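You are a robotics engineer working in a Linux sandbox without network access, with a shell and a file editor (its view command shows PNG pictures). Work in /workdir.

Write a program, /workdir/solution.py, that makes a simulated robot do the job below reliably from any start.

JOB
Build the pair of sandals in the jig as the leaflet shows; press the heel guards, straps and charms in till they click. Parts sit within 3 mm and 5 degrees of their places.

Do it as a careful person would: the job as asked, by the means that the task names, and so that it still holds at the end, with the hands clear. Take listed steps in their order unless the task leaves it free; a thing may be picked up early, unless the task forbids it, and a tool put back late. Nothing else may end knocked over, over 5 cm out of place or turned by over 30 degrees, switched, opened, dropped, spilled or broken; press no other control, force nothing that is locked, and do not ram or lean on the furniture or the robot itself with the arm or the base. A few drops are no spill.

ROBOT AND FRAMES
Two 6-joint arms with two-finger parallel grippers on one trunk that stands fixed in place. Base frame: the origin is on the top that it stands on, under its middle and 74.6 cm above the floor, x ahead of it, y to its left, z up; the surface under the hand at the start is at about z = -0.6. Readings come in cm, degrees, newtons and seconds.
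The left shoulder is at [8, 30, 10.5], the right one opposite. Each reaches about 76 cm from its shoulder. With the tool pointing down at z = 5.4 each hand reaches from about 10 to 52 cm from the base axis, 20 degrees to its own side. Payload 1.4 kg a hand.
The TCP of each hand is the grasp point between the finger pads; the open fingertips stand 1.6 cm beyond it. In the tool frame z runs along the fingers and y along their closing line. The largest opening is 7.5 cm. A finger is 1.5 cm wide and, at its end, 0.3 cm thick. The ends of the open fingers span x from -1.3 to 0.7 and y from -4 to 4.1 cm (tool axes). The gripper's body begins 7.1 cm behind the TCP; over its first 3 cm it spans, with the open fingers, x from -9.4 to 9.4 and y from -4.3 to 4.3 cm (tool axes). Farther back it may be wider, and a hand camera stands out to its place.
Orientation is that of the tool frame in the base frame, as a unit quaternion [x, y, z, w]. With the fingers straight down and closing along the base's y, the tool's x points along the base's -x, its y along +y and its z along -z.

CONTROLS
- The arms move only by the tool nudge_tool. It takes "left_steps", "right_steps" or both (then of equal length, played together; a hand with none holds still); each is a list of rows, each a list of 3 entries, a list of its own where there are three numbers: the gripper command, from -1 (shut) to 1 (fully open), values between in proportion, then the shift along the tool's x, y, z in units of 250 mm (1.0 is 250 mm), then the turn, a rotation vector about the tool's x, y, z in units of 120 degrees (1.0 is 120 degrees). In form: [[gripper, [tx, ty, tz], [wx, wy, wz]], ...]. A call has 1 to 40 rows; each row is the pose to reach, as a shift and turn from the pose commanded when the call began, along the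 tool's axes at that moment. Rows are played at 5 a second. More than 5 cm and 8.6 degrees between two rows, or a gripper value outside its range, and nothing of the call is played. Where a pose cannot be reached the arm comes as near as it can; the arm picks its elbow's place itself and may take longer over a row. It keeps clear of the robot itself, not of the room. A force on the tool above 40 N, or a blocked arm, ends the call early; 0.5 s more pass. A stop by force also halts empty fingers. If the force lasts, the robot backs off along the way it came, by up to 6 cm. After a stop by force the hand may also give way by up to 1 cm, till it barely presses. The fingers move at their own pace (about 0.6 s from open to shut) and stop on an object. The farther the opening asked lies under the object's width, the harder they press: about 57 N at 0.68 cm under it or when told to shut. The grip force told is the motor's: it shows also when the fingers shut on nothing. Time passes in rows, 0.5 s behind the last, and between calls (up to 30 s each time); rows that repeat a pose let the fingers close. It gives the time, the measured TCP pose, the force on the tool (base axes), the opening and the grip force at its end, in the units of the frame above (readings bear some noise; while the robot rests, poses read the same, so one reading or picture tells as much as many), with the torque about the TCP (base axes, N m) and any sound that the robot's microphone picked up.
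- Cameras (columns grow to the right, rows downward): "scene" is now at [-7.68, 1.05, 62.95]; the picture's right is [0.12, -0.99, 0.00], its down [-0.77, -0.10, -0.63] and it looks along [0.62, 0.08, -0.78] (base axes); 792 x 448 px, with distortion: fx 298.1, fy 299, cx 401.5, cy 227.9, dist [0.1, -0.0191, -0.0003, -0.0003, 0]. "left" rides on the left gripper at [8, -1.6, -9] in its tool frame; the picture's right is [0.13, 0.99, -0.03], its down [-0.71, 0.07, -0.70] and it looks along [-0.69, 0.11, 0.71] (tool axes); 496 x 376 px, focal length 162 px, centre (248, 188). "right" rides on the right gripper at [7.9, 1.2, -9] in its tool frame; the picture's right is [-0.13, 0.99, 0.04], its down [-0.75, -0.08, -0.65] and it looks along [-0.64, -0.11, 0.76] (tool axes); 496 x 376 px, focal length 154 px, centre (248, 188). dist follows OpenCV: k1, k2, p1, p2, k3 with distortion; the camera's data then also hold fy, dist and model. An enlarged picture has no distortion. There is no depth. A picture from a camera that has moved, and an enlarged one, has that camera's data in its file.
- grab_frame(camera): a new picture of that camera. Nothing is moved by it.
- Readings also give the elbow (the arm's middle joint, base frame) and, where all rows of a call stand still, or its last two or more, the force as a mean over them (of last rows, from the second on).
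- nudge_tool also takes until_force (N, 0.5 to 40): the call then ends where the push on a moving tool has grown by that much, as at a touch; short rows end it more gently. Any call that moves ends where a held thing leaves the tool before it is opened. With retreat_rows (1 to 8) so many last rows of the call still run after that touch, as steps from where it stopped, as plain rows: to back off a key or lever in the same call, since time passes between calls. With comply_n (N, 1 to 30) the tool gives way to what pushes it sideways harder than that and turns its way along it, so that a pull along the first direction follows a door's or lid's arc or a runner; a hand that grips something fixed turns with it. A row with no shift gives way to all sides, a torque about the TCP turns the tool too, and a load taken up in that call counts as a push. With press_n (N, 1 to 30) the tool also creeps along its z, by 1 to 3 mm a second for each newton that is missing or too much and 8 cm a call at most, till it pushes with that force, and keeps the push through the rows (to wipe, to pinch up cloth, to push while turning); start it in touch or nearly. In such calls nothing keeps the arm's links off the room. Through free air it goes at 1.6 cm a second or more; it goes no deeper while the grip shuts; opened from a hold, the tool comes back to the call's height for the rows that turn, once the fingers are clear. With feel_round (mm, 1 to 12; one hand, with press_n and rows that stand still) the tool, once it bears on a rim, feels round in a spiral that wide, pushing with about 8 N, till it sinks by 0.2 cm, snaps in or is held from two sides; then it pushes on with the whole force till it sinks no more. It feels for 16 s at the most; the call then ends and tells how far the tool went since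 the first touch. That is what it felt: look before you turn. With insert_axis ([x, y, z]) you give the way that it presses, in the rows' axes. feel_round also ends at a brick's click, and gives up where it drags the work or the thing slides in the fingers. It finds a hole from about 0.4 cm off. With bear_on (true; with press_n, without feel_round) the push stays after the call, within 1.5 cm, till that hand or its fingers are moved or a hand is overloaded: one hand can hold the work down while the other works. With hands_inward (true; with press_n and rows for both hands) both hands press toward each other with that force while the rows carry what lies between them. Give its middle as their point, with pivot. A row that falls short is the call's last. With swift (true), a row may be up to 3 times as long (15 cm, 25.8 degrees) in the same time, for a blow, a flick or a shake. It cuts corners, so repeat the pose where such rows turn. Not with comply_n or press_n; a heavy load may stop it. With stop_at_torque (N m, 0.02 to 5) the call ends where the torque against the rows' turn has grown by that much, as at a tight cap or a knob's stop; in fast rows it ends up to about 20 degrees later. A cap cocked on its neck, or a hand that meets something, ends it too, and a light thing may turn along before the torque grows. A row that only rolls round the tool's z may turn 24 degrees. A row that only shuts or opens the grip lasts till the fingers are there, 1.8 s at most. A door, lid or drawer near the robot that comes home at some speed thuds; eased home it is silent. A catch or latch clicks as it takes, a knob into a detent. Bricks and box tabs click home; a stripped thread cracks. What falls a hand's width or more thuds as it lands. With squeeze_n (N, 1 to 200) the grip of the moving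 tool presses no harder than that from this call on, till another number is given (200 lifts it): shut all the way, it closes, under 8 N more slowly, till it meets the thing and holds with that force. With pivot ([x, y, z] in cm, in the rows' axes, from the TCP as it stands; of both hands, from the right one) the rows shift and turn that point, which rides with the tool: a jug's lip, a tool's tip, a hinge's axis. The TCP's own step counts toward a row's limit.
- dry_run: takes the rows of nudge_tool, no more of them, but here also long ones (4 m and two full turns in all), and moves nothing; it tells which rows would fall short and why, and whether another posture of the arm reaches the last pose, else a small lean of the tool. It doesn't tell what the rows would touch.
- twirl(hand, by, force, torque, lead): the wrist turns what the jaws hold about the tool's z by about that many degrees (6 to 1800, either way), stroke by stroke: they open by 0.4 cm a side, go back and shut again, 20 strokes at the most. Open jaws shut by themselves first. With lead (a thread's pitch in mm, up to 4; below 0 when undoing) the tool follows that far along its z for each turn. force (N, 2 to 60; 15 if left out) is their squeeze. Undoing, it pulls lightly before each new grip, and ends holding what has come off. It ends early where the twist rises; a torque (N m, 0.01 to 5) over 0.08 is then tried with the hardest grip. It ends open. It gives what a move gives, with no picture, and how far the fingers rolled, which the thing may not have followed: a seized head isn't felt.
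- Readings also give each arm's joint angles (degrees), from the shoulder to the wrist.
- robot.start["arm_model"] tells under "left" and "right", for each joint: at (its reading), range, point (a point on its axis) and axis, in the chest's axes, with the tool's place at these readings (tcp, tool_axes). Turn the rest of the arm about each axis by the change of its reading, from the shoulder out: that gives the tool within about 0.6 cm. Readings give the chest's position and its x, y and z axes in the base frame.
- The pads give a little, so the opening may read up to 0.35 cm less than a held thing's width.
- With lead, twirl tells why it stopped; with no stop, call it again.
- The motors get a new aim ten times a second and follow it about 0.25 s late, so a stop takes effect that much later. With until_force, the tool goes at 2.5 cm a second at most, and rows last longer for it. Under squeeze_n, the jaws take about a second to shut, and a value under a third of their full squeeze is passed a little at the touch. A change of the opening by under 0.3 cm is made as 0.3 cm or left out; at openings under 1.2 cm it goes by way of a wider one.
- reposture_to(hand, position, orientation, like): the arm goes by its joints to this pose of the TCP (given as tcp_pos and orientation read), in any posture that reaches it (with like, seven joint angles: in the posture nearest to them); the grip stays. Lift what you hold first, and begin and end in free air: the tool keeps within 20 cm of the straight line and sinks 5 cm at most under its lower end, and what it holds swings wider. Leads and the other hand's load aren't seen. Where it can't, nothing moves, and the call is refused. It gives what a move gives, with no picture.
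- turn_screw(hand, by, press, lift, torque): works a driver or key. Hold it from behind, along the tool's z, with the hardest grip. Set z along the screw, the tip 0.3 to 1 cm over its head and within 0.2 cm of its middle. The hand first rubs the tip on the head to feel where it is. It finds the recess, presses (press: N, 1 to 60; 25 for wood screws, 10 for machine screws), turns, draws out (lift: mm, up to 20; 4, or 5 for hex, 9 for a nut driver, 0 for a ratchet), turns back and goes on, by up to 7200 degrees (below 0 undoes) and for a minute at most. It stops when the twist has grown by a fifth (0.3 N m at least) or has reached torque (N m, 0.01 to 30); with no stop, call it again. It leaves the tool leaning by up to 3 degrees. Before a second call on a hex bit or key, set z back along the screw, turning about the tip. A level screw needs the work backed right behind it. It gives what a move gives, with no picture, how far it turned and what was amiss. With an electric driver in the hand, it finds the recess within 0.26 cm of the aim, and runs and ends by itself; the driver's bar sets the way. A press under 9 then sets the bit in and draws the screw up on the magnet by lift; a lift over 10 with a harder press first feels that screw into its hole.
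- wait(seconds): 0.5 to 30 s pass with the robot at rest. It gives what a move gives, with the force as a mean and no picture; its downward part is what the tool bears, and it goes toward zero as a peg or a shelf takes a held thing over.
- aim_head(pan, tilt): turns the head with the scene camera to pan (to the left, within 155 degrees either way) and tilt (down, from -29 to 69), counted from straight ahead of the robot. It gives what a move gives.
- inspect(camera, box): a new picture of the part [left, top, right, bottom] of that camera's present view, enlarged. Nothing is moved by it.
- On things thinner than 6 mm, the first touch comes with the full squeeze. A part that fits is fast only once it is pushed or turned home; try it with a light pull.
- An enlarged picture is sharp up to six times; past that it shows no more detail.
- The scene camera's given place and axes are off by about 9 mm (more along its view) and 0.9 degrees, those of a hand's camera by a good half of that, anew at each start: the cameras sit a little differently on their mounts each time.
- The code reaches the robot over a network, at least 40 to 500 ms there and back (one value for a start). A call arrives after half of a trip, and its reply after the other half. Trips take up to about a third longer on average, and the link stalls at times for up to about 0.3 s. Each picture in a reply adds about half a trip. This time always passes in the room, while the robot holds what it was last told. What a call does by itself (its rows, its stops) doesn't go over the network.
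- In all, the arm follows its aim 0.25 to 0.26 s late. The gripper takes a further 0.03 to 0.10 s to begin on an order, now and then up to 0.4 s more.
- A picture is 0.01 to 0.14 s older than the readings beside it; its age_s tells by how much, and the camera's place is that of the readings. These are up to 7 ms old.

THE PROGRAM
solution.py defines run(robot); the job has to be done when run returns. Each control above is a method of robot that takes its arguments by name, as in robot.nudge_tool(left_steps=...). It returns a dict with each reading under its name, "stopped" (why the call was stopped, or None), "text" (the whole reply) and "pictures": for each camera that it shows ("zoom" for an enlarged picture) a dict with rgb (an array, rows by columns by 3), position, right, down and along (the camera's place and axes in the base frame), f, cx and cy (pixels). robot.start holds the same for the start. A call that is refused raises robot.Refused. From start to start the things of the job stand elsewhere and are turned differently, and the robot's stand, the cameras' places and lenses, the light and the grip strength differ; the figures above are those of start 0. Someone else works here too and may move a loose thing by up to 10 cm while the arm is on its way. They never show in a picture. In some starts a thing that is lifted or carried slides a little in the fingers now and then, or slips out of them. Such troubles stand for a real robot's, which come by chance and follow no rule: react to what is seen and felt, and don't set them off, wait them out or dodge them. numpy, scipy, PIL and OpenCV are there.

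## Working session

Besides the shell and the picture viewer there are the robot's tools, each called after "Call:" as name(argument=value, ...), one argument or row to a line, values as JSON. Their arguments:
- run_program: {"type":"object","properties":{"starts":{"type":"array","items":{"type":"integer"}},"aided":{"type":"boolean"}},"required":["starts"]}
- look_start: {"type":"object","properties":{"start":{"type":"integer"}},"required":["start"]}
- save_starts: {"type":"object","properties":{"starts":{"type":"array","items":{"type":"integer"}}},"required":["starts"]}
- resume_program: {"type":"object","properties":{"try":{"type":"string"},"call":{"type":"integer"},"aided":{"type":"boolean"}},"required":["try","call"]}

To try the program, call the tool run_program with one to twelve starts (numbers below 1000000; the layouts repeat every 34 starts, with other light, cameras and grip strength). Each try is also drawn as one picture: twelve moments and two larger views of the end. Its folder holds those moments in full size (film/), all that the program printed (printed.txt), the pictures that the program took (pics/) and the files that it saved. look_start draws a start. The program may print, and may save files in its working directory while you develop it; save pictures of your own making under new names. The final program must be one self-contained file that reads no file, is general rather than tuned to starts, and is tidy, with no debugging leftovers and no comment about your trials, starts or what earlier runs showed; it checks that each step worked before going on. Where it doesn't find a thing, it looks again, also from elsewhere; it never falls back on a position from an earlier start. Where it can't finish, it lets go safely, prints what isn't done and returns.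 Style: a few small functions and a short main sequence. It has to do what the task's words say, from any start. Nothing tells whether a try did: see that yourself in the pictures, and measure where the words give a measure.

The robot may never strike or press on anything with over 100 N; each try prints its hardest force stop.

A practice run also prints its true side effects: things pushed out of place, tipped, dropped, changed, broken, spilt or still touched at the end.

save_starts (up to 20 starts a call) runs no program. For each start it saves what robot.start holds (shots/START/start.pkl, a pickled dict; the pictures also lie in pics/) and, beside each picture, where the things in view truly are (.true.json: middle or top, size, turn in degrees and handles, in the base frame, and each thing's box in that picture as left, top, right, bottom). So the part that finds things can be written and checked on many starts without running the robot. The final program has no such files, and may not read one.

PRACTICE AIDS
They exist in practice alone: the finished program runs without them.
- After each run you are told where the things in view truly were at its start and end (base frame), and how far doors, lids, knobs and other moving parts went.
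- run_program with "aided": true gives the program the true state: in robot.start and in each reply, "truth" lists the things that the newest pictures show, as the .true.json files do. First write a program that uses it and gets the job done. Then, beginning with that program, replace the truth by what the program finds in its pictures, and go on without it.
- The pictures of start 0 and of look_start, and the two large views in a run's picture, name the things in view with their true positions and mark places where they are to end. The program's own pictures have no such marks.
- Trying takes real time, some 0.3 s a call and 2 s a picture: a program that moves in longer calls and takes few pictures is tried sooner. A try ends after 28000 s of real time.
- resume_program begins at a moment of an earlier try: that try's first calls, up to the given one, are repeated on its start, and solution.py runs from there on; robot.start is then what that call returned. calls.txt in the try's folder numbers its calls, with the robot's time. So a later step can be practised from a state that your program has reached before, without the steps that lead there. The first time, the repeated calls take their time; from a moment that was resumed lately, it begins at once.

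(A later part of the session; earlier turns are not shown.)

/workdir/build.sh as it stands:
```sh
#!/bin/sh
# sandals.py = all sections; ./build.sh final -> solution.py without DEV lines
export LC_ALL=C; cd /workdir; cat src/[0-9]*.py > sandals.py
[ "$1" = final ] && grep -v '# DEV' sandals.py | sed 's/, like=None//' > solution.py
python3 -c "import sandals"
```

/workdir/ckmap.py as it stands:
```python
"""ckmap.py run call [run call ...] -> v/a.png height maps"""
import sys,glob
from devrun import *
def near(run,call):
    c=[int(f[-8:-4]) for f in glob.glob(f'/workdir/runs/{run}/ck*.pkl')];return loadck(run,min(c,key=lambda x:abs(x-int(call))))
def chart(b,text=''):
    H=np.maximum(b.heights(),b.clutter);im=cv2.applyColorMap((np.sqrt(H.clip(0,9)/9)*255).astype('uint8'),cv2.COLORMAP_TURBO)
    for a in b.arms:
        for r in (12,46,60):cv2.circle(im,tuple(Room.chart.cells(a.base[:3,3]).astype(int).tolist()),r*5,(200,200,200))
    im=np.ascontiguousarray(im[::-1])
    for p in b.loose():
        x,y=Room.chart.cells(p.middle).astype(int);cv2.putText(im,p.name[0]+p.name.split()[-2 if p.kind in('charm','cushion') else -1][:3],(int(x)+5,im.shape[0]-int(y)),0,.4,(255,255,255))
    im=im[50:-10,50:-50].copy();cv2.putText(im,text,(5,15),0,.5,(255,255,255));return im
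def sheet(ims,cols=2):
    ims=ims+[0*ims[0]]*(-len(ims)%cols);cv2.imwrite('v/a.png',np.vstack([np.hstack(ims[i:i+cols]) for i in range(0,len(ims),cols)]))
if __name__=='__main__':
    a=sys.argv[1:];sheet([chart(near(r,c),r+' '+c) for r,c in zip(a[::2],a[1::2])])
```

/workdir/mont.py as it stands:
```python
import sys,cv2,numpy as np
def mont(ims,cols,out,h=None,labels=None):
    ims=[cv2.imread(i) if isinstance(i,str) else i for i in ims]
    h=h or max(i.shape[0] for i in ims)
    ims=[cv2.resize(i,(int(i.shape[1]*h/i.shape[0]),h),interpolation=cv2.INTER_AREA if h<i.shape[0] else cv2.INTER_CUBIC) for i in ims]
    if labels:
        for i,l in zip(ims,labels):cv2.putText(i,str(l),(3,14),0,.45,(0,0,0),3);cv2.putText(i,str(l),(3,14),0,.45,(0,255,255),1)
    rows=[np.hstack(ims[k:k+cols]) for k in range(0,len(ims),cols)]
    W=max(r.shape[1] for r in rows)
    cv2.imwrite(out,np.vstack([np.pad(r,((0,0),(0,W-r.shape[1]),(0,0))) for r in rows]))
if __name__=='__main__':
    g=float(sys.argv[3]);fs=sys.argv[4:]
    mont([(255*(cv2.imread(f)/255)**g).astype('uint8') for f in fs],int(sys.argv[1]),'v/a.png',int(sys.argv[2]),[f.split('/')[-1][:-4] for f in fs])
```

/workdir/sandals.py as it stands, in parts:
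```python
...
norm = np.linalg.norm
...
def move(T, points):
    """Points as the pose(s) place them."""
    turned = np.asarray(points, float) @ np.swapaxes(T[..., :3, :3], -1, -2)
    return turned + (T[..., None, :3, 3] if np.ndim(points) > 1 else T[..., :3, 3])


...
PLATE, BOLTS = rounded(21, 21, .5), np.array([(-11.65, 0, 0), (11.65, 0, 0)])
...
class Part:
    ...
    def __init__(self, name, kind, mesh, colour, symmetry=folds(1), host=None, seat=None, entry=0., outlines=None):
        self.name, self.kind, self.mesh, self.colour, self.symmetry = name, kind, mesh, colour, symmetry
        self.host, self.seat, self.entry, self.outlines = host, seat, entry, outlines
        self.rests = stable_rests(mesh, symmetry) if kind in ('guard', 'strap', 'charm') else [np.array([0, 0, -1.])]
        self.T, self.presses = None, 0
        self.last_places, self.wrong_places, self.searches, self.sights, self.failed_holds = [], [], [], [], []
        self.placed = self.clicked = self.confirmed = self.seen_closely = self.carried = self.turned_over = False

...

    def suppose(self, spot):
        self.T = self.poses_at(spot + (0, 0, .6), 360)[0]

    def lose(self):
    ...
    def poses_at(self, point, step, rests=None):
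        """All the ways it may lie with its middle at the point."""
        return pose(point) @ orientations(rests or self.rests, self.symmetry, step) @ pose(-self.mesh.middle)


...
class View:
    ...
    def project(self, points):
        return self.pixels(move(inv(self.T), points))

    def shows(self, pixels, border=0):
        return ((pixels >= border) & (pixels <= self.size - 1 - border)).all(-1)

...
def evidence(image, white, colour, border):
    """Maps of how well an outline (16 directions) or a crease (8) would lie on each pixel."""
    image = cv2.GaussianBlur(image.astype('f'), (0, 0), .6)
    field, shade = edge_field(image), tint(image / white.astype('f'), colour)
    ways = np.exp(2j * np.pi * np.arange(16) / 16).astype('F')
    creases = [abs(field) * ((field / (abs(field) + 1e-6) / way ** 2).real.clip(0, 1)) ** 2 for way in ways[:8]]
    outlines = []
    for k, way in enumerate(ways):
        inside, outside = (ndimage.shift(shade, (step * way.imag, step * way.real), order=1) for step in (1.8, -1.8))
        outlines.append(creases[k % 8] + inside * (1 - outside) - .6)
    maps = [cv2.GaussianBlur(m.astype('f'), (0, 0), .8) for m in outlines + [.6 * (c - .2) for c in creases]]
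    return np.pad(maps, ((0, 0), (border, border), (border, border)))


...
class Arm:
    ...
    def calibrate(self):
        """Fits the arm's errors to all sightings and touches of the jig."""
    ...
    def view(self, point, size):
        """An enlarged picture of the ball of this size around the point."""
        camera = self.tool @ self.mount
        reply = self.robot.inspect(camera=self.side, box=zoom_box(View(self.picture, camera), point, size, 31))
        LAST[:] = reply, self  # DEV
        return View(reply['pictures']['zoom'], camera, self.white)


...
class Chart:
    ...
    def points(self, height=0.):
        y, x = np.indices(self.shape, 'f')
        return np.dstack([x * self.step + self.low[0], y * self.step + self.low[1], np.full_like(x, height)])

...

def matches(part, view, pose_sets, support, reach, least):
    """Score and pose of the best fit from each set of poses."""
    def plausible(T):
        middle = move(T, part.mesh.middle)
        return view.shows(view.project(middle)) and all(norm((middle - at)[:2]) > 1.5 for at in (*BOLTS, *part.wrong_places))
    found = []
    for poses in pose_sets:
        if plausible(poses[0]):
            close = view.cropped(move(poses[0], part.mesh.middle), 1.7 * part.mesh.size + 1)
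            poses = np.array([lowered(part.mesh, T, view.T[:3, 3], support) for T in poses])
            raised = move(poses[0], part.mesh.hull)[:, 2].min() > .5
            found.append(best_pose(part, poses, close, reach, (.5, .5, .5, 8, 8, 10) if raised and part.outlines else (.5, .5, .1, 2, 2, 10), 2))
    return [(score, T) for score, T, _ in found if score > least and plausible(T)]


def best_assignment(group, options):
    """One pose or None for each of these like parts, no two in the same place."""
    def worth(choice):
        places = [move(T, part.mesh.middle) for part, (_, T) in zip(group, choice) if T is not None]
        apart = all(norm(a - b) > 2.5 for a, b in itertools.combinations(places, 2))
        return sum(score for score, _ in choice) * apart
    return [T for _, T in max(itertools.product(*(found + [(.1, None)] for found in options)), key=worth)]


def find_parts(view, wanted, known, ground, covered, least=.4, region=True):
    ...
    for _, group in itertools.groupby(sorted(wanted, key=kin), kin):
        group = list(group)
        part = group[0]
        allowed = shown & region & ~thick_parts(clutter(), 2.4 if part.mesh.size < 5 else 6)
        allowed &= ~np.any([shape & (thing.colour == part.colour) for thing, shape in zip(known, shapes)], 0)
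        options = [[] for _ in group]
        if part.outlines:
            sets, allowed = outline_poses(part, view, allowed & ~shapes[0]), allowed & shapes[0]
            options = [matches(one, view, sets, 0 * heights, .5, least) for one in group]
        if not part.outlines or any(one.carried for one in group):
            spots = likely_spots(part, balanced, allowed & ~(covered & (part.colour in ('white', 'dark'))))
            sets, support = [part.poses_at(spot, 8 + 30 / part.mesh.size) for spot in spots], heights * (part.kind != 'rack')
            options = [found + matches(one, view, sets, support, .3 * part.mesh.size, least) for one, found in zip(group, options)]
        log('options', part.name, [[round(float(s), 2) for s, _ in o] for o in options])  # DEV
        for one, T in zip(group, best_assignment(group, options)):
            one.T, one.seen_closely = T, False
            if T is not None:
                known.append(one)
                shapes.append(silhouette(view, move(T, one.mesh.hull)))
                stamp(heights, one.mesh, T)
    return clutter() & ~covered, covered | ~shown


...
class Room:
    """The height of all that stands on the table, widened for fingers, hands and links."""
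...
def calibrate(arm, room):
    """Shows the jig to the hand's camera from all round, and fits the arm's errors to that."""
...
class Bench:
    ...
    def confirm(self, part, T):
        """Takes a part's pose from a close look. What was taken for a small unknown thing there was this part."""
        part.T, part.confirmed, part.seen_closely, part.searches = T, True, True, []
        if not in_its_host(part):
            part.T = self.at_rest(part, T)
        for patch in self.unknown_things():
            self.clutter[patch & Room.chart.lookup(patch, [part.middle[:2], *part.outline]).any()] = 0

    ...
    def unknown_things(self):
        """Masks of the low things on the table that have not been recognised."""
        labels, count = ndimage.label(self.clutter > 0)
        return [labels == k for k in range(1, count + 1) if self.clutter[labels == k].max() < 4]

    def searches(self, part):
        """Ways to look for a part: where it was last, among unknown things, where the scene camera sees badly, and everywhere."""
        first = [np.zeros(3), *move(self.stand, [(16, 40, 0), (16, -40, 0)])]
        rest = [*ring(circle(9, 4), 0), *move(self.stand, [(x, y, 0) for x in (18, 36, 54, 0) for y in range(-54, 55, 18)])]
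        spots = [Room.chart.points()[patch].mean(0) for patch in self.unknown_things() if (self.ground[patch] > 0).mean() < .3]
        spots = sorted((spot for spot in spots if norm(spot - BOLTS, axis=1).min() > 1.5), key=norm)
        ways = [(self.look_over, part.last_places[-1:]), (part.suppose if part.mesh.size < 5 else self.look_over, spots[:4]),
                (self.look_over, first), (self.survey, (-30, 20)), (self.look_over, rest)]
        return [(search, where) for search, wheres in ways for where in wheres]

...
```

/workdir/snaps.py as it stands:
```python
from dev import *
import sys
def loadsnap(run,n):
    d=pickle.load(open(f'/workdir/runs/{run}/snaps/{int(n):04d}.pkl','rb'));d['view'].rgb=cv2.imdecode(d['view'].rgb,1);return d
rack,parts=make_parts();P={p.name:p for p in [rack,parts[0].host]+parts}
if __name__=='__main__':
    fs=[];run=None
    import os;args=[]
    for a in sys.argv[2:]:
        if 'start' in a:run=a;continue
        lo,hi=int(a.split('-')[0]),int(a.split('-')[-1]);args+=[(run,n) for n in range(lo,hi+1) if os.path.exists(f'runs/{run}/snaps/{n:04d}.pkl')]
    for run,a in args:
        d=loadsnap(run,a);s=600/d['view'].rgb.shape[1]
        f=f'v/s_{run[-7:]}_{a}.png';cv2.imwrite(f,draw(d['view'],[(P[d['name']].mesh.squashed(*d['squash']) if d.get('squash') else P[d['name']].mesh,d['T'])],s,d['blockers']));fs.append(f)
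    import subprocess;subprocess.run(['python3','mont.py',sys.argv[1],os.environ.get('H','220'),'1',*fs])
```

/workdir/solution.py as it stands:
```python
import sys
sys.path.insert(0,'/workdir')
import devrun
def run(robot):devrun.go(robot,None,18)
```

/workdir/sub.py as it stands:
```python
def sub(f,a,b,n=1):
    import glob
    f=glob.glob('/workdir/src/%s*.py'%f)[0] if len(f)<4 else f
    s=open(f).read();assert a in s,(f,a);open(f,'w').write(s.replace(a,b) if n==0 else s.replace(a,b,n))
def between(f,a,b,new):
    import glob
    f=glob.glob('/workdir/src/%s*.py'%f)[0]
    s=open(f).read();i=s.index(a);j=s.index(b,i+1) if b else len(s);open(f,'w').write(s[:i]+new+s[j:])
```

View /workdir/v/a.png

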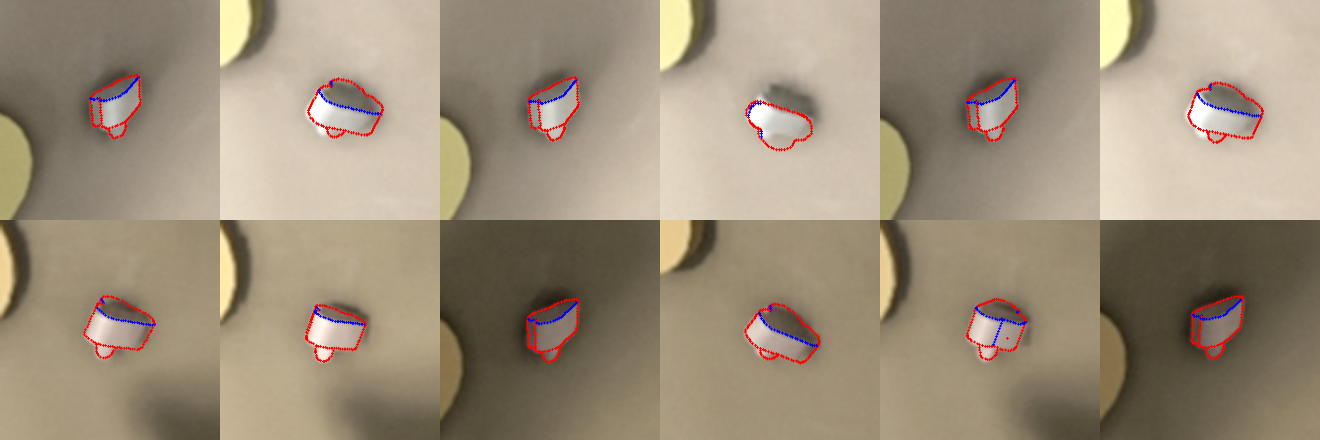

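```bash
cd /workdir && export OPENBLAS_NUM_THREADS=1; cat > e1.py <<'EOF'
from sub import *
sub('3_',"        outlines.append(creases[k % 8] + inside * (1 - outside) - .6)","        outlines.append(creases[k % 8] + np.maximum(inside * (1 - outside), .6 * (colour == 'white') * creases[k % 8]) - .6)")
sub('5_',"def matches(part, view, pose_sets, support, reach, least):","def matches(part, view, pose_sets, support, reach):")
sub('5_',"""        return view.shows(view.project(middle)) and all(norm((middle - at)[:2]) > 1.5 for at in (*BOLTS, *part.wrong_places))""",
"""        return view.shows(view.project(middle)) and part.may_be_at(middle)""")
sub('5_',"if score > least and plausible(T)]","if score > .24 and plausible(T)]")
sub('5_',"0 * heights, .5, least)","0 * heights, .5)")
sub('5_',".3 * part.mesh.size, least)",".3 * part.mesh.size)")
sub('5_',"def best_assignment(group, options):","def best_assignment(group, options, least):")
sub('5_',"found + [(.1, None)] for found in options)), key=worth)]","found + [(least, None)] for found in options)), key=worth)]")
sub('5_',"""        for one, T in zip(group, best_assignment(group, options)):
            one.T, one.seen_closely = T, False
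""","""        for one, found, T in zip(group, options, best_assignment(group, options, least)):
            one.T, one.seen_closely = T, False
            one.hints += [(score, move(other, one.mesh.middle) * (1, 1, 0)) for score, other in found]
""")
sub('2_',"self.last_places, self.wrong_places, self.searches, self.sights, self.failed_holds = [], [], [], [], []","self.last_places, self.wrong_places, self.hints, self.searches, self.sights, self.failed_holds = [], [], [], [], [], []")
sub('2_',"""    def suppose(self, spot):
        self.T = self.poses_at(spot + (0, 0, .6), 360)[0]
""","""    def may_be_at(self, point):
        \"\"\"False where it was looked for in vain, and for a white part at the jig's bolts, which look much like it.\"\"\"
        return all(norm((point - at)[:2]) > 1.5 for at in self.wrong_places + list(BOLTS) * (self.colour == 'white' and not self.carried))

    def follow_hint(self, least):
        \"\"\"Supposes that it lies where something looked most like it.\"\"\"
        score, spot = max((hint for hint in self.hints if self.may_be_at(hint[1])), key=lambda hint: hint[0], default=(0, None))
        if score > least and self.mesh.size < 5:
            self.T = self.poses_at(spot + (0, 0, .6), 360)[0]
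""")
between('7_',"        spots = [Room.chart.points()[patch].mean(0)","        return [(search, where)",'''        unknown = [Room.chart.points()[patch].mean(0) for patch in self.unknown_things() if (self.ground[patch] > 0).mean() < .3]
        ways = [(self.look_over, part.last_places[-1:]), (part.follow_hint, [.24] * 3), (self.look_over, sorted(unknown, key=norm)[:5] + first),
                (self.survey, (-30, 20)), (part.follow_hint, [.24] * 4), (self.look_over, rest), (part.follow_hint, [.24] * 4)]
''')
sub('7_',"part.T, part.confirmed, part.seen_closely, part.searches = T, True, True, []","part.T, part.confirmed, part.seen_closely, part.searches, part.hints = T, True, True, [], []")
EOF
python3 e1.py; ./build.sh; W=150 ./L 050_start172 | awk '$1>975&&$1<1070'
```

```text
977 depth .36 [-.03 .05 -.36 .23 -.24 -.03]
979 push 6.8 [.2, 1.3, 6.6] [.01 .05 -.01 .02 -.22 -.53]
980 TEXT heard: snap
980 push 13.6 [4.0, 1.8, 13.8] [.01 .03 -.12 -.35 -.25 -.29]
984 refit orange strap .64 [-.24 -.13 .02 -.03 -.06 .27]
985 refit blue ball .9 [.02 .08 -.07 1.06 .53 1.4]
985 misfit blue ball .08 -.06 .0 clicked True
985 == yellow star real 1548 cpu 98
987 rec yellow star .83 [.14 -.28 -.19 -.05 -.35 3.04] tilt .36 low -.19 
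987 direct yellow star right 3.95 strap [-5. 4.88] tilt .0 .0 tool 12.0 12.0 pad [.09 1.44] w 1.6 2.7
990 refit yellow star .84 [.02 -.03 -.13 .86 -.13 .29]
993 felt -.24
994 refit yellow star .82 [-.05 .15 . -1.49 .39 .03]
996 gripped yellow star width 1.44 of 1.6 force 51.1 [.07 -.03 -. .1 -.08 -.14]
998 refit yellow star .64 [.01 .1 -.02 -.43 .66 2.15]
998 put yellow star orange strap 5.9 lean 4.0 grasp off [.17 .07 -.12 1.08 -.03 2.05]
1001 refit yellow star .64 [-.01 .02 -.02 .04 -. -.]
1002 refit orange strap .34 [-.04 -.34 -.02 .62 .01 .01]
1006 depth -.01 [.26 .14 . .81 .25 -.32]
1007 depth -.04 [.05 .1 .03 .53 .39 .]
1008 depth -.02 [.08 .07 .02 .24 .18 .14]
1010 refit yellow star .64 [-.01 .02 -.02 .01 .22 .28]
1011 refit orange strap .36 [.07 -.4 -.01 .51 .19 -.13]
1016 depth .0 [.13 -.06 -. .65 -.04 -.16]
1017 depth -.01 [-.03 .04 . .19 .49 .]
1018 depth .02 [.02 .08 -.02 .4 .09 .14]
1020 refit yellow star .64 [-. .01 -.01 -.09 .27 -.04]
1021 refit orange strap .58 [-.29 -.49 .22 .23 .39 .35]
1026 depth .29 [.01 .11 -.3 .35 -.06 -.08]
1028 push 6.8 [.1, .3, 7.3] [.08 .18 .29 .57 .19 -.11]
1029 push 13.6 [4.7, 2.1, 16.7] [-.03 .13 .3 .41 .2 -.48]
1030 push 20.4 [3.1, 2.0, 22.1] [.06 .15 .29 .41 -.09 -.25]
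1031 TEXT heard: snap | stopped in row 5 (right hand): the force on the tool passed its limit at 53 N (the readings are from after the stop); the comm
1031 STOP stopped in row 5 (right hand): the force on the tool passed its limit at 53 N (the readings are from after the stop); the commanded pose is 
1033 TROUBLE yellow star stopped in row 5 (right hand): the force on the tool passed its limit at 53 N (the readings are from after the stop); the com
1033 put yellow star None .16 lean .0 grasp off [. . . -. -. -.]
1034 TEXT heard: pop
1036 refit yellow star .6 [-.07 -.01 .03 8.6 16.29 .43]
1042 rec yellow star .84 [-.88 .69 -.26 -28.85 -35.92 6.26] tilt 46.05 low -.18 
1042 direct yellow star right 6.68 strap [-5. 4.88] tilt 45.41 .0 tool 14.97 36.0 pad [.55 1.57] w 1.6 2.7
1045 refit yellow star .73 [.04 -.13 -.1 -1.55 .43 1.44]
1048 felt -.16
1049 refit yellow star .71 [-.09 .09 -. -.87 .43 .95]
1051 gripped yellow star width 1.44 of 1.6 force 51.2 [-.1 .05 -.01 -.05 -.03 .2]
1053 refit yellow star .74 [-.04 . -.04 -1.16 .02 1.8]
1053 put yellow star orange strap 1.34 lean .0 grasp off [.15 .01 .01 .58 -.8 1.71]
1057 refit yellow star .72 [-.01 -.02 .01 -.24 -.38 -2.78]
1058 refit orange strap .14 [-.24 -.03 -.15 -.17 .47 -.33]
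1063 depth .53 [.25 -.1 -.52 -.26 -.21 -.3]
1065 push 6.0 [-1.7, -.4, -.3] [.52 -2.19 -2.67 -6.67 -1.24 .27]
1069 refit orange strap .16 [-.24 .07 .05 -.09 -.11 -.24]
```

```bash
cd /workdir && grep "calibrated\|touch \| jig \|overview" runs/050_start174/log.txt | cut -c1-130; W=130 ./L 050_start174 | awk '$1>335&&$1<375 || $1>675&&$1<750'
```

```text
29 14s overview 0.78 [-0.6   0.94 -1.03 -0.39 -0.14  0.38] [128.  118.5 113. ]
33 53s jig left 0.9 [-0.99 -1.18 -0.19 -5.03  3.   -1.1 ]
35 59s jig left 0.84 [-0.87  0.82  0.11  1.3  -1.19  0.71]
38 68s jig left 0.86 [ 0.23  0.29  0.16 -0.36  0.56 -0.04]
41 77s jig left 0.77 [ 0.13  0.51  0.02 -0.25  0.5   0.12]
43 84s jig left 0.84 [0.01 0.02 0.01 0.33 0.23 0.15]
45 90s jig left 0.82 [-0.11  0.02 -0.07 -1.15 -0.04  0.09]
48 98s jig left 0.87 [-0.06  0.07 -0.23 -0.09  0.48  0.  ]
50 102s jig left 0.81 [-0.09  0.15 -0.03  0.38  0.01  0.27]
52 107s jig left 0.86 [ 0.02 -0.02 -0.04 -0.11  0.07  0.02]
54 112s jig left 0.8 [ 0.06 -0.07 -0.11  0.07 -0.01  0.14]
54 112s calibrated left [0.75 1.81 1.07 2.27 1.37 0.75] [146.25 134.75 130.5 ]
57 122s touch left 0.28 [0.47 0.49 0.2 ]
62 136s jig right 0.32 [ 6.31  0.06  1.75  6.45 -1.72 -0.18]
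64 141s jig right 0.23 [ 4.81 -1.22  0.93  5.46  0.27 -5.11]
67 150s jig right 0.18 [ 6.05  1.22  0.06  5.39 13.39  4.11]
69 155s jig right 0.69 [-2.26 -0.38  2.95  3.57  3.18  0.71]
71 160s jig right 0.91 [-0.54  0.3  -0.29  0.08 -0.36  0.17]
74 168s jig right 0.93 [-0.25  0.33 -0.   -0.48  0.07  0.15]
76 171s jig right 0.88 [ 0.04  0.13 -0.03  0.13  0.13 -0.09]
78 178s jig right 0.93 [-0.16  0.16  0.16 -0.15  0.29  0.08]
80 182s jig right 0.7 [-0.01  0.02  0.06  0.13 -0.22 -0.12]
82 186s jig right 0.81 [ 0.02 -0.06  0.04 -0.04  0.24  0.04]
84 191s jig right 0.73 [-0.06  0.06 -0.04  0.05  0.04 -0.07]
86 196s jig right 0.8 [-0.04  0.01 -0.02 -0.03  0.02  0.  ]
88 199s jig right 0.7 [ 0.02  0.06 -0.01  0.03 -0.15  0.16]
88 199s calibrated right [0.62 0.82 0.77 0.54 0.9  0.57] [108.  103.  102.5]
260 525s  direct left sole left 1.49 jig [-5.  0.] tilt 0.0 0.0 tool 0.0 0.0 pad [-1.07  1.65] w 6.56 7.5
269 548s  put left sole jig 0.03 lean 0.0 grasp off [ 0.16 -0.01  0.08 -0.44  0.36 -0.34]
273 556s   refit jig 0.89 [-0.06 -0.01 -0.02 -0.18 -0.13  0.17]
284 586s   refit jig 0.89 [-0.12  0.01 -0.03 -0.08 -0.13  0.31]
287 591s  direct right sole right 5.03 jig [5. 0.] tilt 0.0 0.0 tool 30.0 30.0 pad [3.26 3.94] w 6.11 7.21
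298 625s  put right sole jig 1.93 lean 0.0 grasp off [ 0.24  0.06  0.02  1.47 -0.75 -0.75]
304 644s   refit jig 0.75 [-0.04 -0.04  0.02 -0.18 -0.49 -0.05]
315 674s   refit jig 0.78 [ 0.    0.04  0.05 -0.04 -0.2  -0.28]
340 depth .07 [-.63 .18 -.08 .11 .34 1.23]
344 refit left sole .68 [-.32 .01 -.04 -.12 -.07 .58]
345 refit left round .41 [-.01 -.07 .2 3.29 -3.38 -.62]
347 refit left sole .72 [-.25 -.05 .05 -.66 .08 .62]
348 refit left round .61 [-.18 .12 .44 10.83 .08 2.06]
348 misfit left round .18 .72 .0 clicked False
356 push 6.0 [1.7, .8, -.4] [-.56 .23 -.79 -.58 -.16 1.21]
360 refit left sole .77 [-.14 -.06 .02 -.76 .05 .37]
361 refit left round .73 [-.02 .07 .05 4.21 -2.23 .78]
361 misfit left round .06 .18 .0 clicked False
361 == left square real 573 cpu 69
363 rec left square .89 [-.03 -.26 -.12 -1.61 -1.01 -.8] tilt 1.9 low -.19 
363 direct left square left 4.21 sole [-5. 3.18] tilt .0 .0 tool .0 .0 pad [.07 1.57] w 2.97 4.07
366 refit left square .86 [.03 .05 -.1 .31 .42 .33]
367 felt inf
372 gripped left square width 2.88 of 2.97 force 10.9 [-.01 .01 -.03 .04 .02 .04]
374 refit left square .83 [-.02 . -.01 -.32 -.05 .74]
374 put left square left sole .4 lean .0 grasp off [-.28 .01 -.01 .35 .02 -.48]
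680 rec right square .77 [.04 -.31 -.01 -1.95 -1.94 .58] tilt 2.75 low -.09 
680 aside right square left 13.9 None [-36.99 -13.24] tilt .0 .0 tool 36.0 36.0 pad [.55 1.57] w 3.37 4.47
683 refit right square .64 [-.13 .08 -.3 -.56 -.91 -2.16]
686 felt .34
687 refit right square .44 [-.09 .15 -. -2.63 3.79 -.24]
687 TROUBLE right square the right square has moved
689 rec right square .61 [.26 .16 -.39 .72 -.44 -1.52] tilt .84 low -.41 
689 aside right square left 17.37 None [-34.92 -18.64] tilt .0 .0 tool 36.0 36.0 pad [.55 1.57] w 3.37 4.47
692 refit right square .62 [-.24 -.04 -.3 .43 -.43 1.21]
695 felt .4
696 refit right square .37 [-.12 -.11 -.02 -3.01 2.36 -2.42]
696 TROUBLE right square the right square has moved
698 rec right square .58 [-.33 -.02 -.32 4.99 4.8 2.23] tilt 6.92 low -.53 
698 aside right square left 19.9 None [-34.11 -18.78] tilt 6.92 .0 tool 34.9 36.0 pad [.55 1.57] w 3.62 4.72
701 refit right square .66 [-.12 -.12 -.46 -4.61 -4.59 -.98]
704 felt .39
705 refit right square .38 [-.13 -.28 -.02 -2.65 .66 -1.7]
705 TROUBLE right square the right square has moved
707 rec right square .91 [.25 -.24 -.35 -5.65 -4.49 -1.] tilt .79 low -.17 
707 aside right square left 19.79 None [-38. -10.81] tilt .0 .0 tool 36.0 36.0 pad [.55 1.57] w 3.62 4.72
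710 refit right square .78 [-.09 .05 -.29 .33 -.43 -.94]
713 felt .42
714 refit right square .42 [.05 -.11 -.01 -1.54 2.99 2.99]
714 TROUBLE right square the right square has moved
716 rec right square .72 [.18 .11 -.33 .58 -.45 -.24] tilt .74 low -.36 
716 aside right square left 23.94 None [-37.72 -8.8] tilt .0 .0 tool 36.0 36.0 pad [.55 1.57] w 3.62 4.72
719 refit right square .77 [-.28 -.04 -.36 .36 -.12 1.35]
722 felt .44
723 refit right square .33 [.04 -.11 -.04 -3.04 1.63 -1.47]
723 TROUBLE right square the right square has moved
725 rec right square .86 [-.23 -.21 -.07 5.12 8.22 .84] tilt 9.68 low -.37 
725 aside right square left 24.7 None [-34.86 -17.97] tilt 9.68 .0 tool 37.45 36.0 pad [.55 1.57] w 3.62 4.72
728 refit right square .59 [-.18 -.21 -.36 -4.89 -6.9 -.59]
731 felt .4
732 refit right square .4 [-.23 -.22 -.03 -1.18 2.23 .68]
732 TROUBLE right square the right square has moved
734 rec right square .95 [.04 .06 -.41 -6.25 -9.31 .18] tilt 1.6 low -.15 
734 aside right square left 27.01 None [-36.1 -14.51] tilt .0 .0 tool 30.0 30.0 pad [.19 1.54] w 3.37 4.47
737 refit right square .73 [.02 -.01 -.29 -.02 -.19 -1.77]
738 felt inf
743 gripped right square width .06 of 3.37 force .1 [.1 -.19 .02 -.28 -.39 -.07]
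745 TROUBLE right square the fingers missed the right square
747 rec right square .94 [1.03 -1.05 .26 -1.89 -.64 1.9] tilt 2.51 low -.08 
747 aside right square left 27.24 None [-38.26 -11.86] tilt .0 .0 tool 36.0 36.0 pad [.55 1.57] w 3.37 4.47
```

```bash
cd /workdir && export OPENBLAS_NUM_THREADS=1; grep -h "calibrated" runs/04[6-9]*/log.txt runs/050*/log.txt | sed 's/.*calibrated//; s/\] .*//' | awk '{m=0;gsub(/\[/,"");for(i=2;i<=NF;i++)if($i>m)m=$i;printf "%s ",m}'; echo; cat > t64.py <<'EOF'
from ckmap import *
np.set_printoptions(precision=2,suppress=True,linewidth=170)
b=near('050_start174',300)
for a in b.arms:
    print(a.side,a.terms);r=a.calibrate()
    if a.side=='left':print(np.c_[np.array([s[0] for s in a.sightings]).round(),np.array([s[1] for s in a.sightings]),r.round(1)])
EOF
python3 t64.py; grep "settle" runs/050_start174/log.txt | awk '$1>330&&$1<420' | cut -c1-100 | head -14;  H=300 python3 snaps.py 4 050_start174 366 374 378-380 737-745 985-991
```

```text
1.72 1.48 1.57 1.02 1.07 0.8 0.89 1.09 1.19 0.78 0.77 0.76 1.78 0.98 2.17 1.87 0.99 0.7 1.27 0.92 1.2 1.03 3.43 0.99 0.82 1.25 5.08 0.99 0.88 0.68 1.52 0.78 0.8 1.69 5.62 1.54 1.1 1.13 1.66 1. 0.78 1.51 0.86 1.01 0.9 0.78 0.87 0.84 0.94 1.06 1.17 1.74 1.09 0.94 1.46 1.04 1.38 0.79 1.16 1.24 0.66 1.16 1.15 2.31 0.66 0.83 1.02 1.19 2.27 0.9 1. 0.96 1.43 0.72 1.1 1.26 0.96 1.04 5.89 0.87 
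left [[-0.21 -1.92 -0.34  0.91  0.2   0.18]
 [ 0.47  0.65  0.01 -0.52 -0.17 -0.36]
 [ 0.   -0.34  0.22 -3.98  1.96 -0.79]
 [ 0.02  0.06 -0.    0.07  0.25  0.2 ]
 [ 0.15  0.28  0.15  0.08  0.16  0.14]]
[[ -7.    15.    87.    76.     0.     0.    -0.21   0.34   0.9   -0.43  -0.49  -0.5   -0.6   -0.2    1.    -0.7   -0.7   -0.6 ]
 [-75.   -52.   147.    63.   -37.    42.    -0.82  -0.16   0.67  -0.06  -0.73  -0.68   1.1   -7.     0.5    2.    -2.8   -0.7 ]
 [ 30.   -55.   154.    45.    19.   -37.     0.36  -0.33   0.75  -0.29   0.87  -0.2    0.1   -1.3   -0.1   -1.3   -0.6   -0.7 ]
 [-21.   -37.   154.    25.   -16.    74.    -0.14  -0.47   0.71  -0.55  -0.48   0.64   0.1    0.7    0.5    1.3    1.3    0.2 ]
 [ 13.   -14.   120.    64.     1.   -46.     0.31   0.02  -0.33   0.47   0.76  -0.49   0.3    0.     0.5    1.5    0.4   -0.  ]
 [-28.     3.   103.    77.    -1.    79.    -0.28   0.37  -0.48   0.55  -0.66   0.63  -1.5    1.4   -0.2   -7.4   -0.1   -0.2 ]
 [-25.   -45.   120.    78.    -5.   -97.    -0.12  -0.38   0.59   0.36  -0.46  -0.26   0.3    0.9   -2.6   -0.     2.8   -0.3 ]
 [ 11.    17.    87.    81.    -2.   -79.     0.07  -0.06   0.02  -0.62   0.63  -0.02  -0.3    1.3   -0.2    0.2   -0.1    1.7 ]
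 [-16.   -25.   129.    50.    -1.     1.    -0.52  -0.61   0.68  -0.39   0.06   0.32  -0.    -0.    -1.    -0.3    0.1   -0.  ]
 [ 13.   -48.   122.    82.     4.   102.     0.2   -0.35  -0.37   0.48   0.93   0.54   0.5   -0.3   -0.7    0.7   -0.3    0.9 ]]
right [[ 0.47  0.56 -1.    0.7  -0.79 -1.34]
 [-0.19  0.22  0.37  0.29 -0.04  0.11]
 [-0.   -0.03 -0.53  5.01 -2.01  0.95]
 [ 0.02  0.03 -0.01  0.16  0.2   0.19]
 [ 0.17  0.33  0.15  0.11  0.1   0.12]]
336 726s   settle 0.71 [-0.61  0.26 -0.   -0.14  0.2   1.57]
337 730s   settle 0.66 [-0.52  0.35  0.03  0.26  0.07  1.2 ]
338 733s   settle 0.56 [-0.5   0.17 -0.09 -0.28  0.03  1.31]
339 737s   settle 0.65 [-0.59  0.16 -0.05 -0.22  0.1   1.6 ]
350 759s   settle 0.6 [-0.59  0.11 -0.07 -0.33 -0.03  1.59]
351 762s   settle 0.52 [-0.49  0.18 -0.07 -0.17 -0.18  1.38]
352 766s   settle 0.51 [-0.49  0.12 -0.02 -0.24 -0.04  1.45]
353 769s   settle 0.61 [-0.57  0.23 -0.05 -0.18  0.18  1.34]
368 803s   settle 0.28 [-0.22  0.18 -0.08 -0.17 -0.22  1.34]
369 807s   settle 0.34 [-0.24  0.24  0.   -0.03  0.02  1.14]
370 810s   settle 0.3 [-0.25  0.15 -0.09  0.06  0.19  1.36]
371 814s   settle 0.33 [-0.23  0.24  0.    0.01 -0.19  1.22]
380 836s   settle 0.9 [-0.84  0.18 -0.13 -0.35  0.08  1.41]
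381 840s   settle 0.87 [-0.82  0.07 -0.12 -0.62  0.03  1.49]
```

View /workdir/v/a.png

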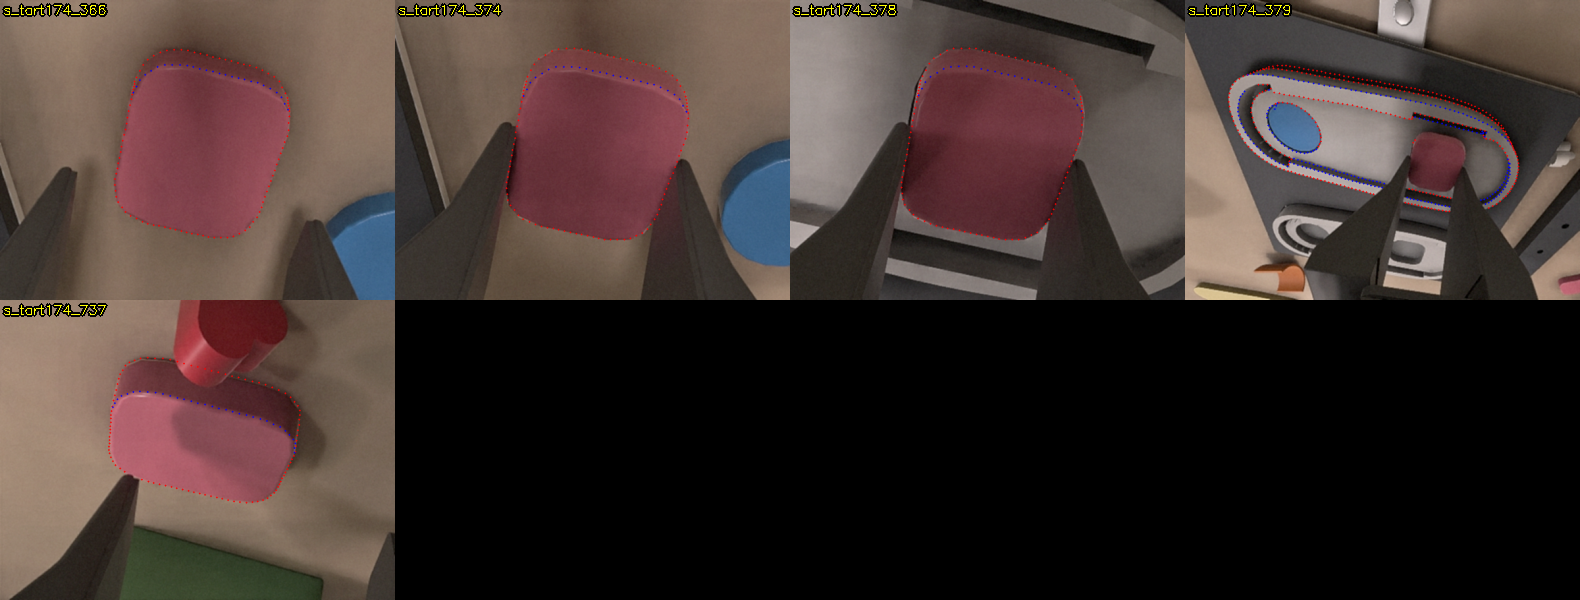

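```bash
cd /workdir && export OPENBLAS_NUM_THREADS=1; grep "TEXT\|STOP" runs/050_start174/log.txt | head -8 | cut -c1-220;  grep "settle" runs/050_start174/log.txt | awk '$1<335' | cut -c1-100 | head -14; cat > t64.py <<'EOF'
from ckmap import *
np.set_printoptions(precision=2,suppress=True,linewidth=170)
for c in (250,285,320,360,420,700,1000,1300,1500,1800,2000):
    b=near('050_start174',c);a=b.arms[0];print(c,a.read.round(),a.command-a.read,a.bias)
EOF
python3 t64.py; sed -n '100,112p' runs/050_start174/calls.txt | cut -c1-150
```

```text
1302 3299s    TEXT stopped in row 1 (left hand): the force on the tool passed its limit at 55 N (the readings are from after the stop); the commanded pose is now the measured one
1302 3299s STOP stopped in row 1 (left hand): the force on the tool passed its limit at 55 N (the readings are from after the stop); the commanded pose is now the measured one  [  1.3    7.08 115.6   41.01  -0.7   -4.11]
1372 3471s    TEXT stopped in row 3 (left hand): the held thing left the tool; the commanded pose is now the measured one
1372 3471s STOP stopped in row 3 (left hand): the held thing left the tool; the commanded pose is now the measured one  [-75.3   19.   125.61  48.41 -42.09  76.2 ] [-75.35  19.09 125.81  48.21 -42.1   76.2 ]
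1390 3514s    TEXT stopped in row 3 (left hand): the held thing left the tool; the commanded pose is now the measured one
1390 3514s STOP stopped in row 3 (left hand): the held thing left the tool; the commanded pose is now the measured one  [-54.78  14.12 110.49  59.38  -1.   -94.52] [-54.8   14.05 110.3   59.32  -1.11 -94.51]
1453 3668s    TEXT stopped in row 3 (right hand): the held thing left the tool; the commanded pose is now the measured one
1453 3668s STOP stopped in row 3 (right hand): the held thing left the tool; the commanded pose is now the measured one  [ 67.72  -0.88 135.92  -2.3   -6.6  -23.9 ] [ 67.65  -1.13 135.87  -2.16  -6.64 -23.89]
265 540s   settle 0.13 [-0.02 -0.07 -0.18 -0.04 -0.34  0.  ]
266 544s   settle 0.12 [ 0.01  0.02 -0.19 -0.01 -0.29  0.1 ]
274 561s   settle 0.19 [-0.13 -0.01 -0.06  0.08  0.01  0.31]
275 565s   settle 0.2 [-0.04 -0.14 -0.06 -0.26  0.13  0.29]
276 568s   settle 0.11 [-0.04 -0.03 -0.09 -0.22  0.07  0.1 ]
277 572s   settle 0.06 [-0.04 -0.01 -0.05  0.01  0.05 -0.04]
293 612s   settle 0.22 [ 0.09 -0.15 -0.19 -0.47 -0.12 -0.22]
294 616s   settle 0.27 [-0.12 -0.2  -0.19 -0.11 -0.07  0.27]
295 620s   settle 0.09 [ 0.05 -0.05 -0.08  0.01 -0.04  0.1 ]
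305 649s   settle 0.36 [ 0.12 -0.08 -0.36 -0.72 -0.59  0.16]
306 653s   settle 0.27 [ 0.07 -0.03 -0.33 -0.4  -0.15 -0.  ]
307 656s   settle 0.2 [ 0.03 -0.01 -0.27 -0.26 -0.06  0.09]
308 660s   settle 0.38 [-0.04 -0.17 -0.4  -0.45 -0.37  0.25]
328 709s   settle 0.1 [-0.04 -0.09  0.06  0.25 -0.11  1.69]
250 [-18.  52.  37.  79.  -1.   0.] [-0.33  1.34 -1.56  0.7  -0.4   0.31] [0. 0. 0. 0. 0. 0.]
285 [  3.  16. 104.  65.  -2.  -2.] [-0.23 -0.4  -0.08 -0.1  -0.4  -0.24] [-0.14 -0.22 -0.08  0.05  0.    0.05]
320 [ 50. -30.  78.  79.  -2.   1.] [-0.54  0.32  0.08  0.09 -0.08 -0.16] [-0.14 -0.22 -0.08  0.05  0.    0.05]
360 [  3.   8. 103.  72.  -2.   1.] [-1.68 -0.56  0.79  0.01 -0.05  0.77] [-0.35 -0.35  0.35 -0.13  0.05  0.35]
420 [73. 30. 87. 69. -3.  4.] [-0.97  0.02 -0.16  0.33  0.48  0.87] [-0.35 -0.35  0.35 -0.33  0.05  0.16]
700 [-3. 45. 71. 35. 18. 29.] [-1.6   0.48  2.49  1.52 -0.35  0.55] [-0.35 -0.35  0.35 -0.35  0.18  0.11]
1000 [  5.  -4. 123.  39.  -4.   3.] [-1.18 -0.14  0.29 -0.12  0.6   0.66] [-0.35 -0.35  0.35 -0.24  0.07  0.31]
1300 [  1.   5. 114.  45.  -1.  -4.] [-0.07  0.58 -0.73  0.47  0.18  0.21] [-0.35 -0.35  0.35 -0.1   0.11  0.31]
1500 [ 12.  -0. 110.  76.  -1. -47.] [ 0.22 -0.87 -0.61  0.69 -0.44 -0.57] [ 0.02 -0.06 -0.06 -0.03 -0.04 -0.08]
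1800 [ 67.   7. 116.  51.  14.  59.] [-0.1  -0.6  -0.06 -0.24 -0.28 -0.22] [-0.11 -0.13 -0.15  0.14  0.01 -0.01]
2000 [-59.  11. 111.  62.   7. 100.] [-0.03 -0.43  0.01 -0.49 -0.31 -0.33] [ 0.    0.06 -0.31  0.03 -0.02  0.09]
100 214.8 s inspect
101 215.5 s inspect
102 216.2 s inspect
103 216.9 s inspect
104 217.6 s inspect
105 218.3 s inspect
106 219.1 s inspect
107 219.8 s inspect
108 220.5 s inspect
109 221.2 s inspect
110 221.9 s inspect
111 222.6 s inspect
112 223.3 s inspect
```

```bash
cd /workdir && cat B; for n in 170 171 172 173 175 176 177 180 186; do echo "== $n"; ./B 050_start$n | cut -c1-150 | head -7; done
```

```text
#!/usr/bin/env python3
"""B runprefix [n]: blocked settles"""
import sys,glob,re
for r in sorted(glob.glob('/workdir/runs/%s*'%sys.argv[1])):
    L=open(r+'/log.txt').read().split('\n');k=0;last=''
    for i,l in enumerate(L):
        if re.search(' (aside|direct|shove) ',l):last=re.sub(r' charm| heel| cushion|\.\d+|\[.*?\]| lean.*','',' '.join(l.split()[3:]));st='take'
        if ' put ' in l:st='put'
        if ' misfit ' in l:st='press'
        if 'settle' in l and 'settle' not in L[i+1] and float(l.split()[3])>.22 and k<int((sys.argv+[6])[2]):
            k+=1;print(r[-2:],l.split()[0],st,re.sub(r' +',' ',l.split('settle')[1]).replace('0.','.'),last)
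== 170
70 585 put  .28 [-.01 -.22 -.17 -.16 .38 -.29] right sole left 2 jig  tilt 0 0 tool 24 24 pad  w 6 7
== 171
71 1424 take  .25 [-.04 .25 -.03 .1 -.08 -.02] red heart left 15 strap  tilt 56 0 tool 39 18 pad  w 1 2
== 172
== 173
73 261 put  .3 [ .08 -.13 -.38 .02 -.51 -.2 ] right sole right 1 jig  tilt 0 0 tool 0 0 pad  w 6 7
73 320 put  .25 [ .24 .05 -.05 .16 .05 -.14] left square left 4 sole  tilt 0 0 tool 0 0 pad  w 2 4
73 1123 take  .38 [-.12 .18 .5 .49 .01 .39] white cloud left 11 strap  tilt 87 0 tool 39 48 pad  w 1 2
73 1253 put  .57 [-.41 .17 .48 .39 1.35 -.16] white cloud left 2 strap  tilt 0 0 tool 0 0 pad  w 1 2
73 1265 put  .27 [-.01 -.22 -.19 -.71 -.33 .12] white cloud left 2 strap  tilt 0 0 tool 0 0 pad  w 1 2
73 1422 press  .24 [ .1 -.01 -.36 .08 -.19 -.02] red heart right 5 strap  tilt 46 0 tool 10 36 pad  w 1 2
== 175
75 845 take  .31 [ .24 -.12 -.19 -.23 -.54 .05] right square right 5 sole  tilt 0 0 tool 12 12 pad  w 2 4
75 1463 put  .25 [-.13 -.17 .02 -.23 .06 .21] teal strap right 2 sole  tilt 0 0 tool 24 24 pad  w 5 6
== 176
76 762 take  .29 [ .17 -.22 -.09 -.26 .03 -.1 ] green diamond left 12 None  tilt 0 0 tool 30 30 pad  w 1 2
== 177
== 180
80 904 put  .32 [ .14 .2 .25 .23 .22 -.28] teal strap right 6 sole  tilt 0 0 tool 54 54 pad  w 5 6
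== 186
86 421 take  .4 [ .15 -.01 .59 -.17 -.71 .21] right footbed right 7 sole  tilt 0 0 tool 42 42 pad  w 4 6
86 434 take  .54 [ .28 -.15 .67 -.2 -1.08 .05] right footbed right 10 sole  tilt 0 0 tool 42 42 pad  w 4 6
86 447 take  .61 [ .35 -.09 .75 -.26 -1.49 .09] right footbed right 14 sole  tilt 0 0 tool 42 42 pad  w 4 6
86 460 take  .59 [ .33 -.15 .72 -.55 -1.21 -.02] right footbed right 17 sole  tilt 0 0 tool 42 42 pad  w 4 6
86 473 take  .58 [ .33 -.08 .72 -.22 -1.42 .19] right footbed right 21 sole  tilt 0 0 tool 42 42 pad  w 4 6
86 486 take  .5 [ .21 -.14 .68 -.4 -1.01 .14] right footbed right 24 sole  tilt 0 0 tool 42 42 pad  w 4 6
```

```bash
cd /workdir && W=170 ./L 050_start186 | awk '$1>398&&$1<438 || $1>770&&$1<783|| $1>985&&$1<1060'; H=300 python3 snaps.py 5 050_start186 411-420 778-782 996-1007 1030-1036
```

```text
400 rec right footbed .86 [. .07 -.02 -.34 -.21 .11] tilt .36 low -.08 
400 direct right footbed left 6.37 sole [5. .] tilt .0 .0 tool 42.0 42.0 pad [-.4 2.46] w 4.9 6.0
405 refit right footbed .79 [.05 -.14 -.22 -.15 .15 -.07]
406 felt inf
407 TEXT left hand out of reach, approached as far as the arm can: row 3 (row 3: the arm would meet the other arm; short by 1.1 cm and 1.0 degrees)
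407 STOP None [-76.19 42.78 74.5 18.41 11.92 19.2] [-76.14 43.61 74.64 17.55 12.07 19.07]
409 TROUBLE right footbed the arm fell short
413 rec right footbed .82 [.06 .09 -.06 .95 -.49 -.04] tilt 1.07 low -.14 
413 direct right footbed right 7.07 sole [5. .] tilt .0 .0 tool 42.0 42.0 pad [.5 2.46] w 4.9 6.0
416 refit right footbed .93 [-.11 -.06 -.03 .09 -.86 .21]
417 felt inf
422 gripped right footbed width .0 of 4.9 force 38.0 [.02 .02 -.02 .01 .07 -.13]
424 TROUBLE right footbed the fingers missed the right footbed
426 rec right footbed .87 [.05 -.01 . -.07 .39 -.11] tilt .4 low -.1 
426 direct right footbed right 10.57 sole [5. .] tilt .0 .0 tool 42.0 42.0 pad [.5 2.46] w 4.9 6.0
429 refit right footbed .94 [.04 .05 -.03 .01 -.86 -.16]
430 felt inf
435 gripped right footbed width .0 of 4.9 force 23.0 [-.02 .11 -.02 .03 .12 .09]
437 TROUBLE right footbed the fingers missed the right footbed
773 refit orange guard .76 [-.01 -.07 .05 -.02 -.09 .24]
774 refit left sole .64 [.07 .04 .01 -.09 -.28 -.17]
781 refit orange guard .59 [-. . .03 .55 -.6 -.31]
782 refit orange guard .49 [. .88 .07 -30.19 -.24 -.63]
782 TROUBLE orange guard the orange guard does not sit in the hand as it should
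782 put orange guard None .02 lean .0 grasp off [. . . . -. -.]
988 rec teal guard .77 [2.83 -2.63 -3.54 -107.43 109.26 -71.61] tilt 4.84 low .46 
988 aside teal guard right 31.8 None [49.2 4.01] tilt 180.0 132.0 tool 30.0 18.46 pad [-.68 1.23] w 4.89 5.99
991 refit teal guard .48 [-.49 .25 .62 -.31 -.14 3.54]
992 rec teal guard .64 [-.17 -.04 -2.78 -129.44 124.18 2.] tilt 1.42 low .76 
992 TROUBLE teal guard the teal guard has moved
994 rec teal guard .82 [-.13 . -.11 2.1 -2.6 1.56] tilt 176.66 low .57 
994 aside teal guard right 30.27 None [49.02 .32] tilt 180.0 90.0 tool 48.0 42.43 pad [.44 1.4] w 4.89 5.99
997 refit teal guard .85 [.06 -.03 .22 -.2 2.41 -.17]
998 felt inf
1004 gripped teal guard width 4.67 of 4.89 force 5.3 [.18 .13 .1 .64 -.56 -.1]
1006 refit teal guard .22 [.05 -.03 .05 -.18 1.58 -2.12]
1007 refit teal guard .34 [.26 -.03 .04 .24 .04 6.02]
1007 TROUBLE teal guard the teal guard does not sit in the hand as it should
1009 look_over [52.75 -2.57 .] []
1011 rec teal guard .8 [-.04 -.12 .07 -.11 .3 -.76] tilt 3.64 low .54 
1013 rec teal guard .8 [.07 .15 . 2.43 -2.71 .25] tilt 3.64 low .54 
1013 direct teal guard right 2.76 sole [5. -5.63] tilt .0 .0 tool .0 .0 pad [1.28 1.4] w 4.89 5.99
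1016 refit teal guard .52 [-.18 . .21 -.39 -.19 -.15]
1017 rec teal guard .6 [. -.25 .71 -6.15 -4.22 -4.85] tilt 7.46 low 1.08 
1017 TROUBLE teal guard the teal guard has moved
1020 rec teal guard .83 [-.24 .3 -.4 10.47 6.63 5.6] tilt 4.95 low 1.01 
1020 direct teal guard right 4.07 sole [5. -5.63] tilt .0 .0 tool 24.0 24.0 pad [-1.57 .79] w 4.89 5.99
1023 refit teal guard .83 [.03 -.01 -.13 3.31 1.25 -1.33]
1024 felt inf
1028 gripped teal guard width 4.9 of 4.89 force 11.9 [-.03 .02 . -.03 -. .1]
1030 refit teal guard .81 [.01 -.09 -.11 -3. -1.21 .8]
1030 put teal guard right sole .67 lean .0 grasp off [.08 -. .09 .46 -2.83 .43]
1034 refit teal guard .78 [-.01 .1 .05 1.69 .48 -.53]
1035 refit right sole .21 [-.24 -.39 .25 -.94 .39 -.49]
1035 TROUBLE teal guard the right sole has left its place
1035 put teal guard None .25 lean .0 grasp off [. . . . -. -.]
1039 refit teal guard .67 [.01 -.02 -.02 .05 .2 .31]
1042 == right sole real 1521 cpu 99
1045 refit right sole .29 [.09 .03 .49 -10.63 1.79 1.62]
1046 rec right sole .54 [-.1 -.54 -.49 -1.14 -.19 -1.58] tilt 1.16 low -.29 
1046 rec right sole .54 [-.1 -.54 -.49 -1.14 -.19 -1.58] tilt 1.16 low -.29 SLANT
1049 refit right sole .27 [.08 -.01 .43 -9.96 1.9 1.5]
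1050 rec right sole .56 [-.15 -.63 -.42 -.52 -.08 -1.97] tilt .52 low -.13 
1050 rec right sole .56 [-.15 -.63 -.42 -.52 -.08 -1.97] tilt .52 low -.13 SLANT
1054 refit right sole .24 [-.06 -.05 .19 -3.99 11. -6.39]
1055 rec right sole .47 [-.64 -.3 -.99 -.5 -.27 -3.07] tilt .57 low -.7 
1055 rec right sole .47 [-.64 -.3 -.99 -.5 -.27 -3.07] tilt .57 low -.7 SLANT
1055 TROUBLE right sole the right sole is not where it was seen
1058 look_over [5.04 -.04 .] []
```

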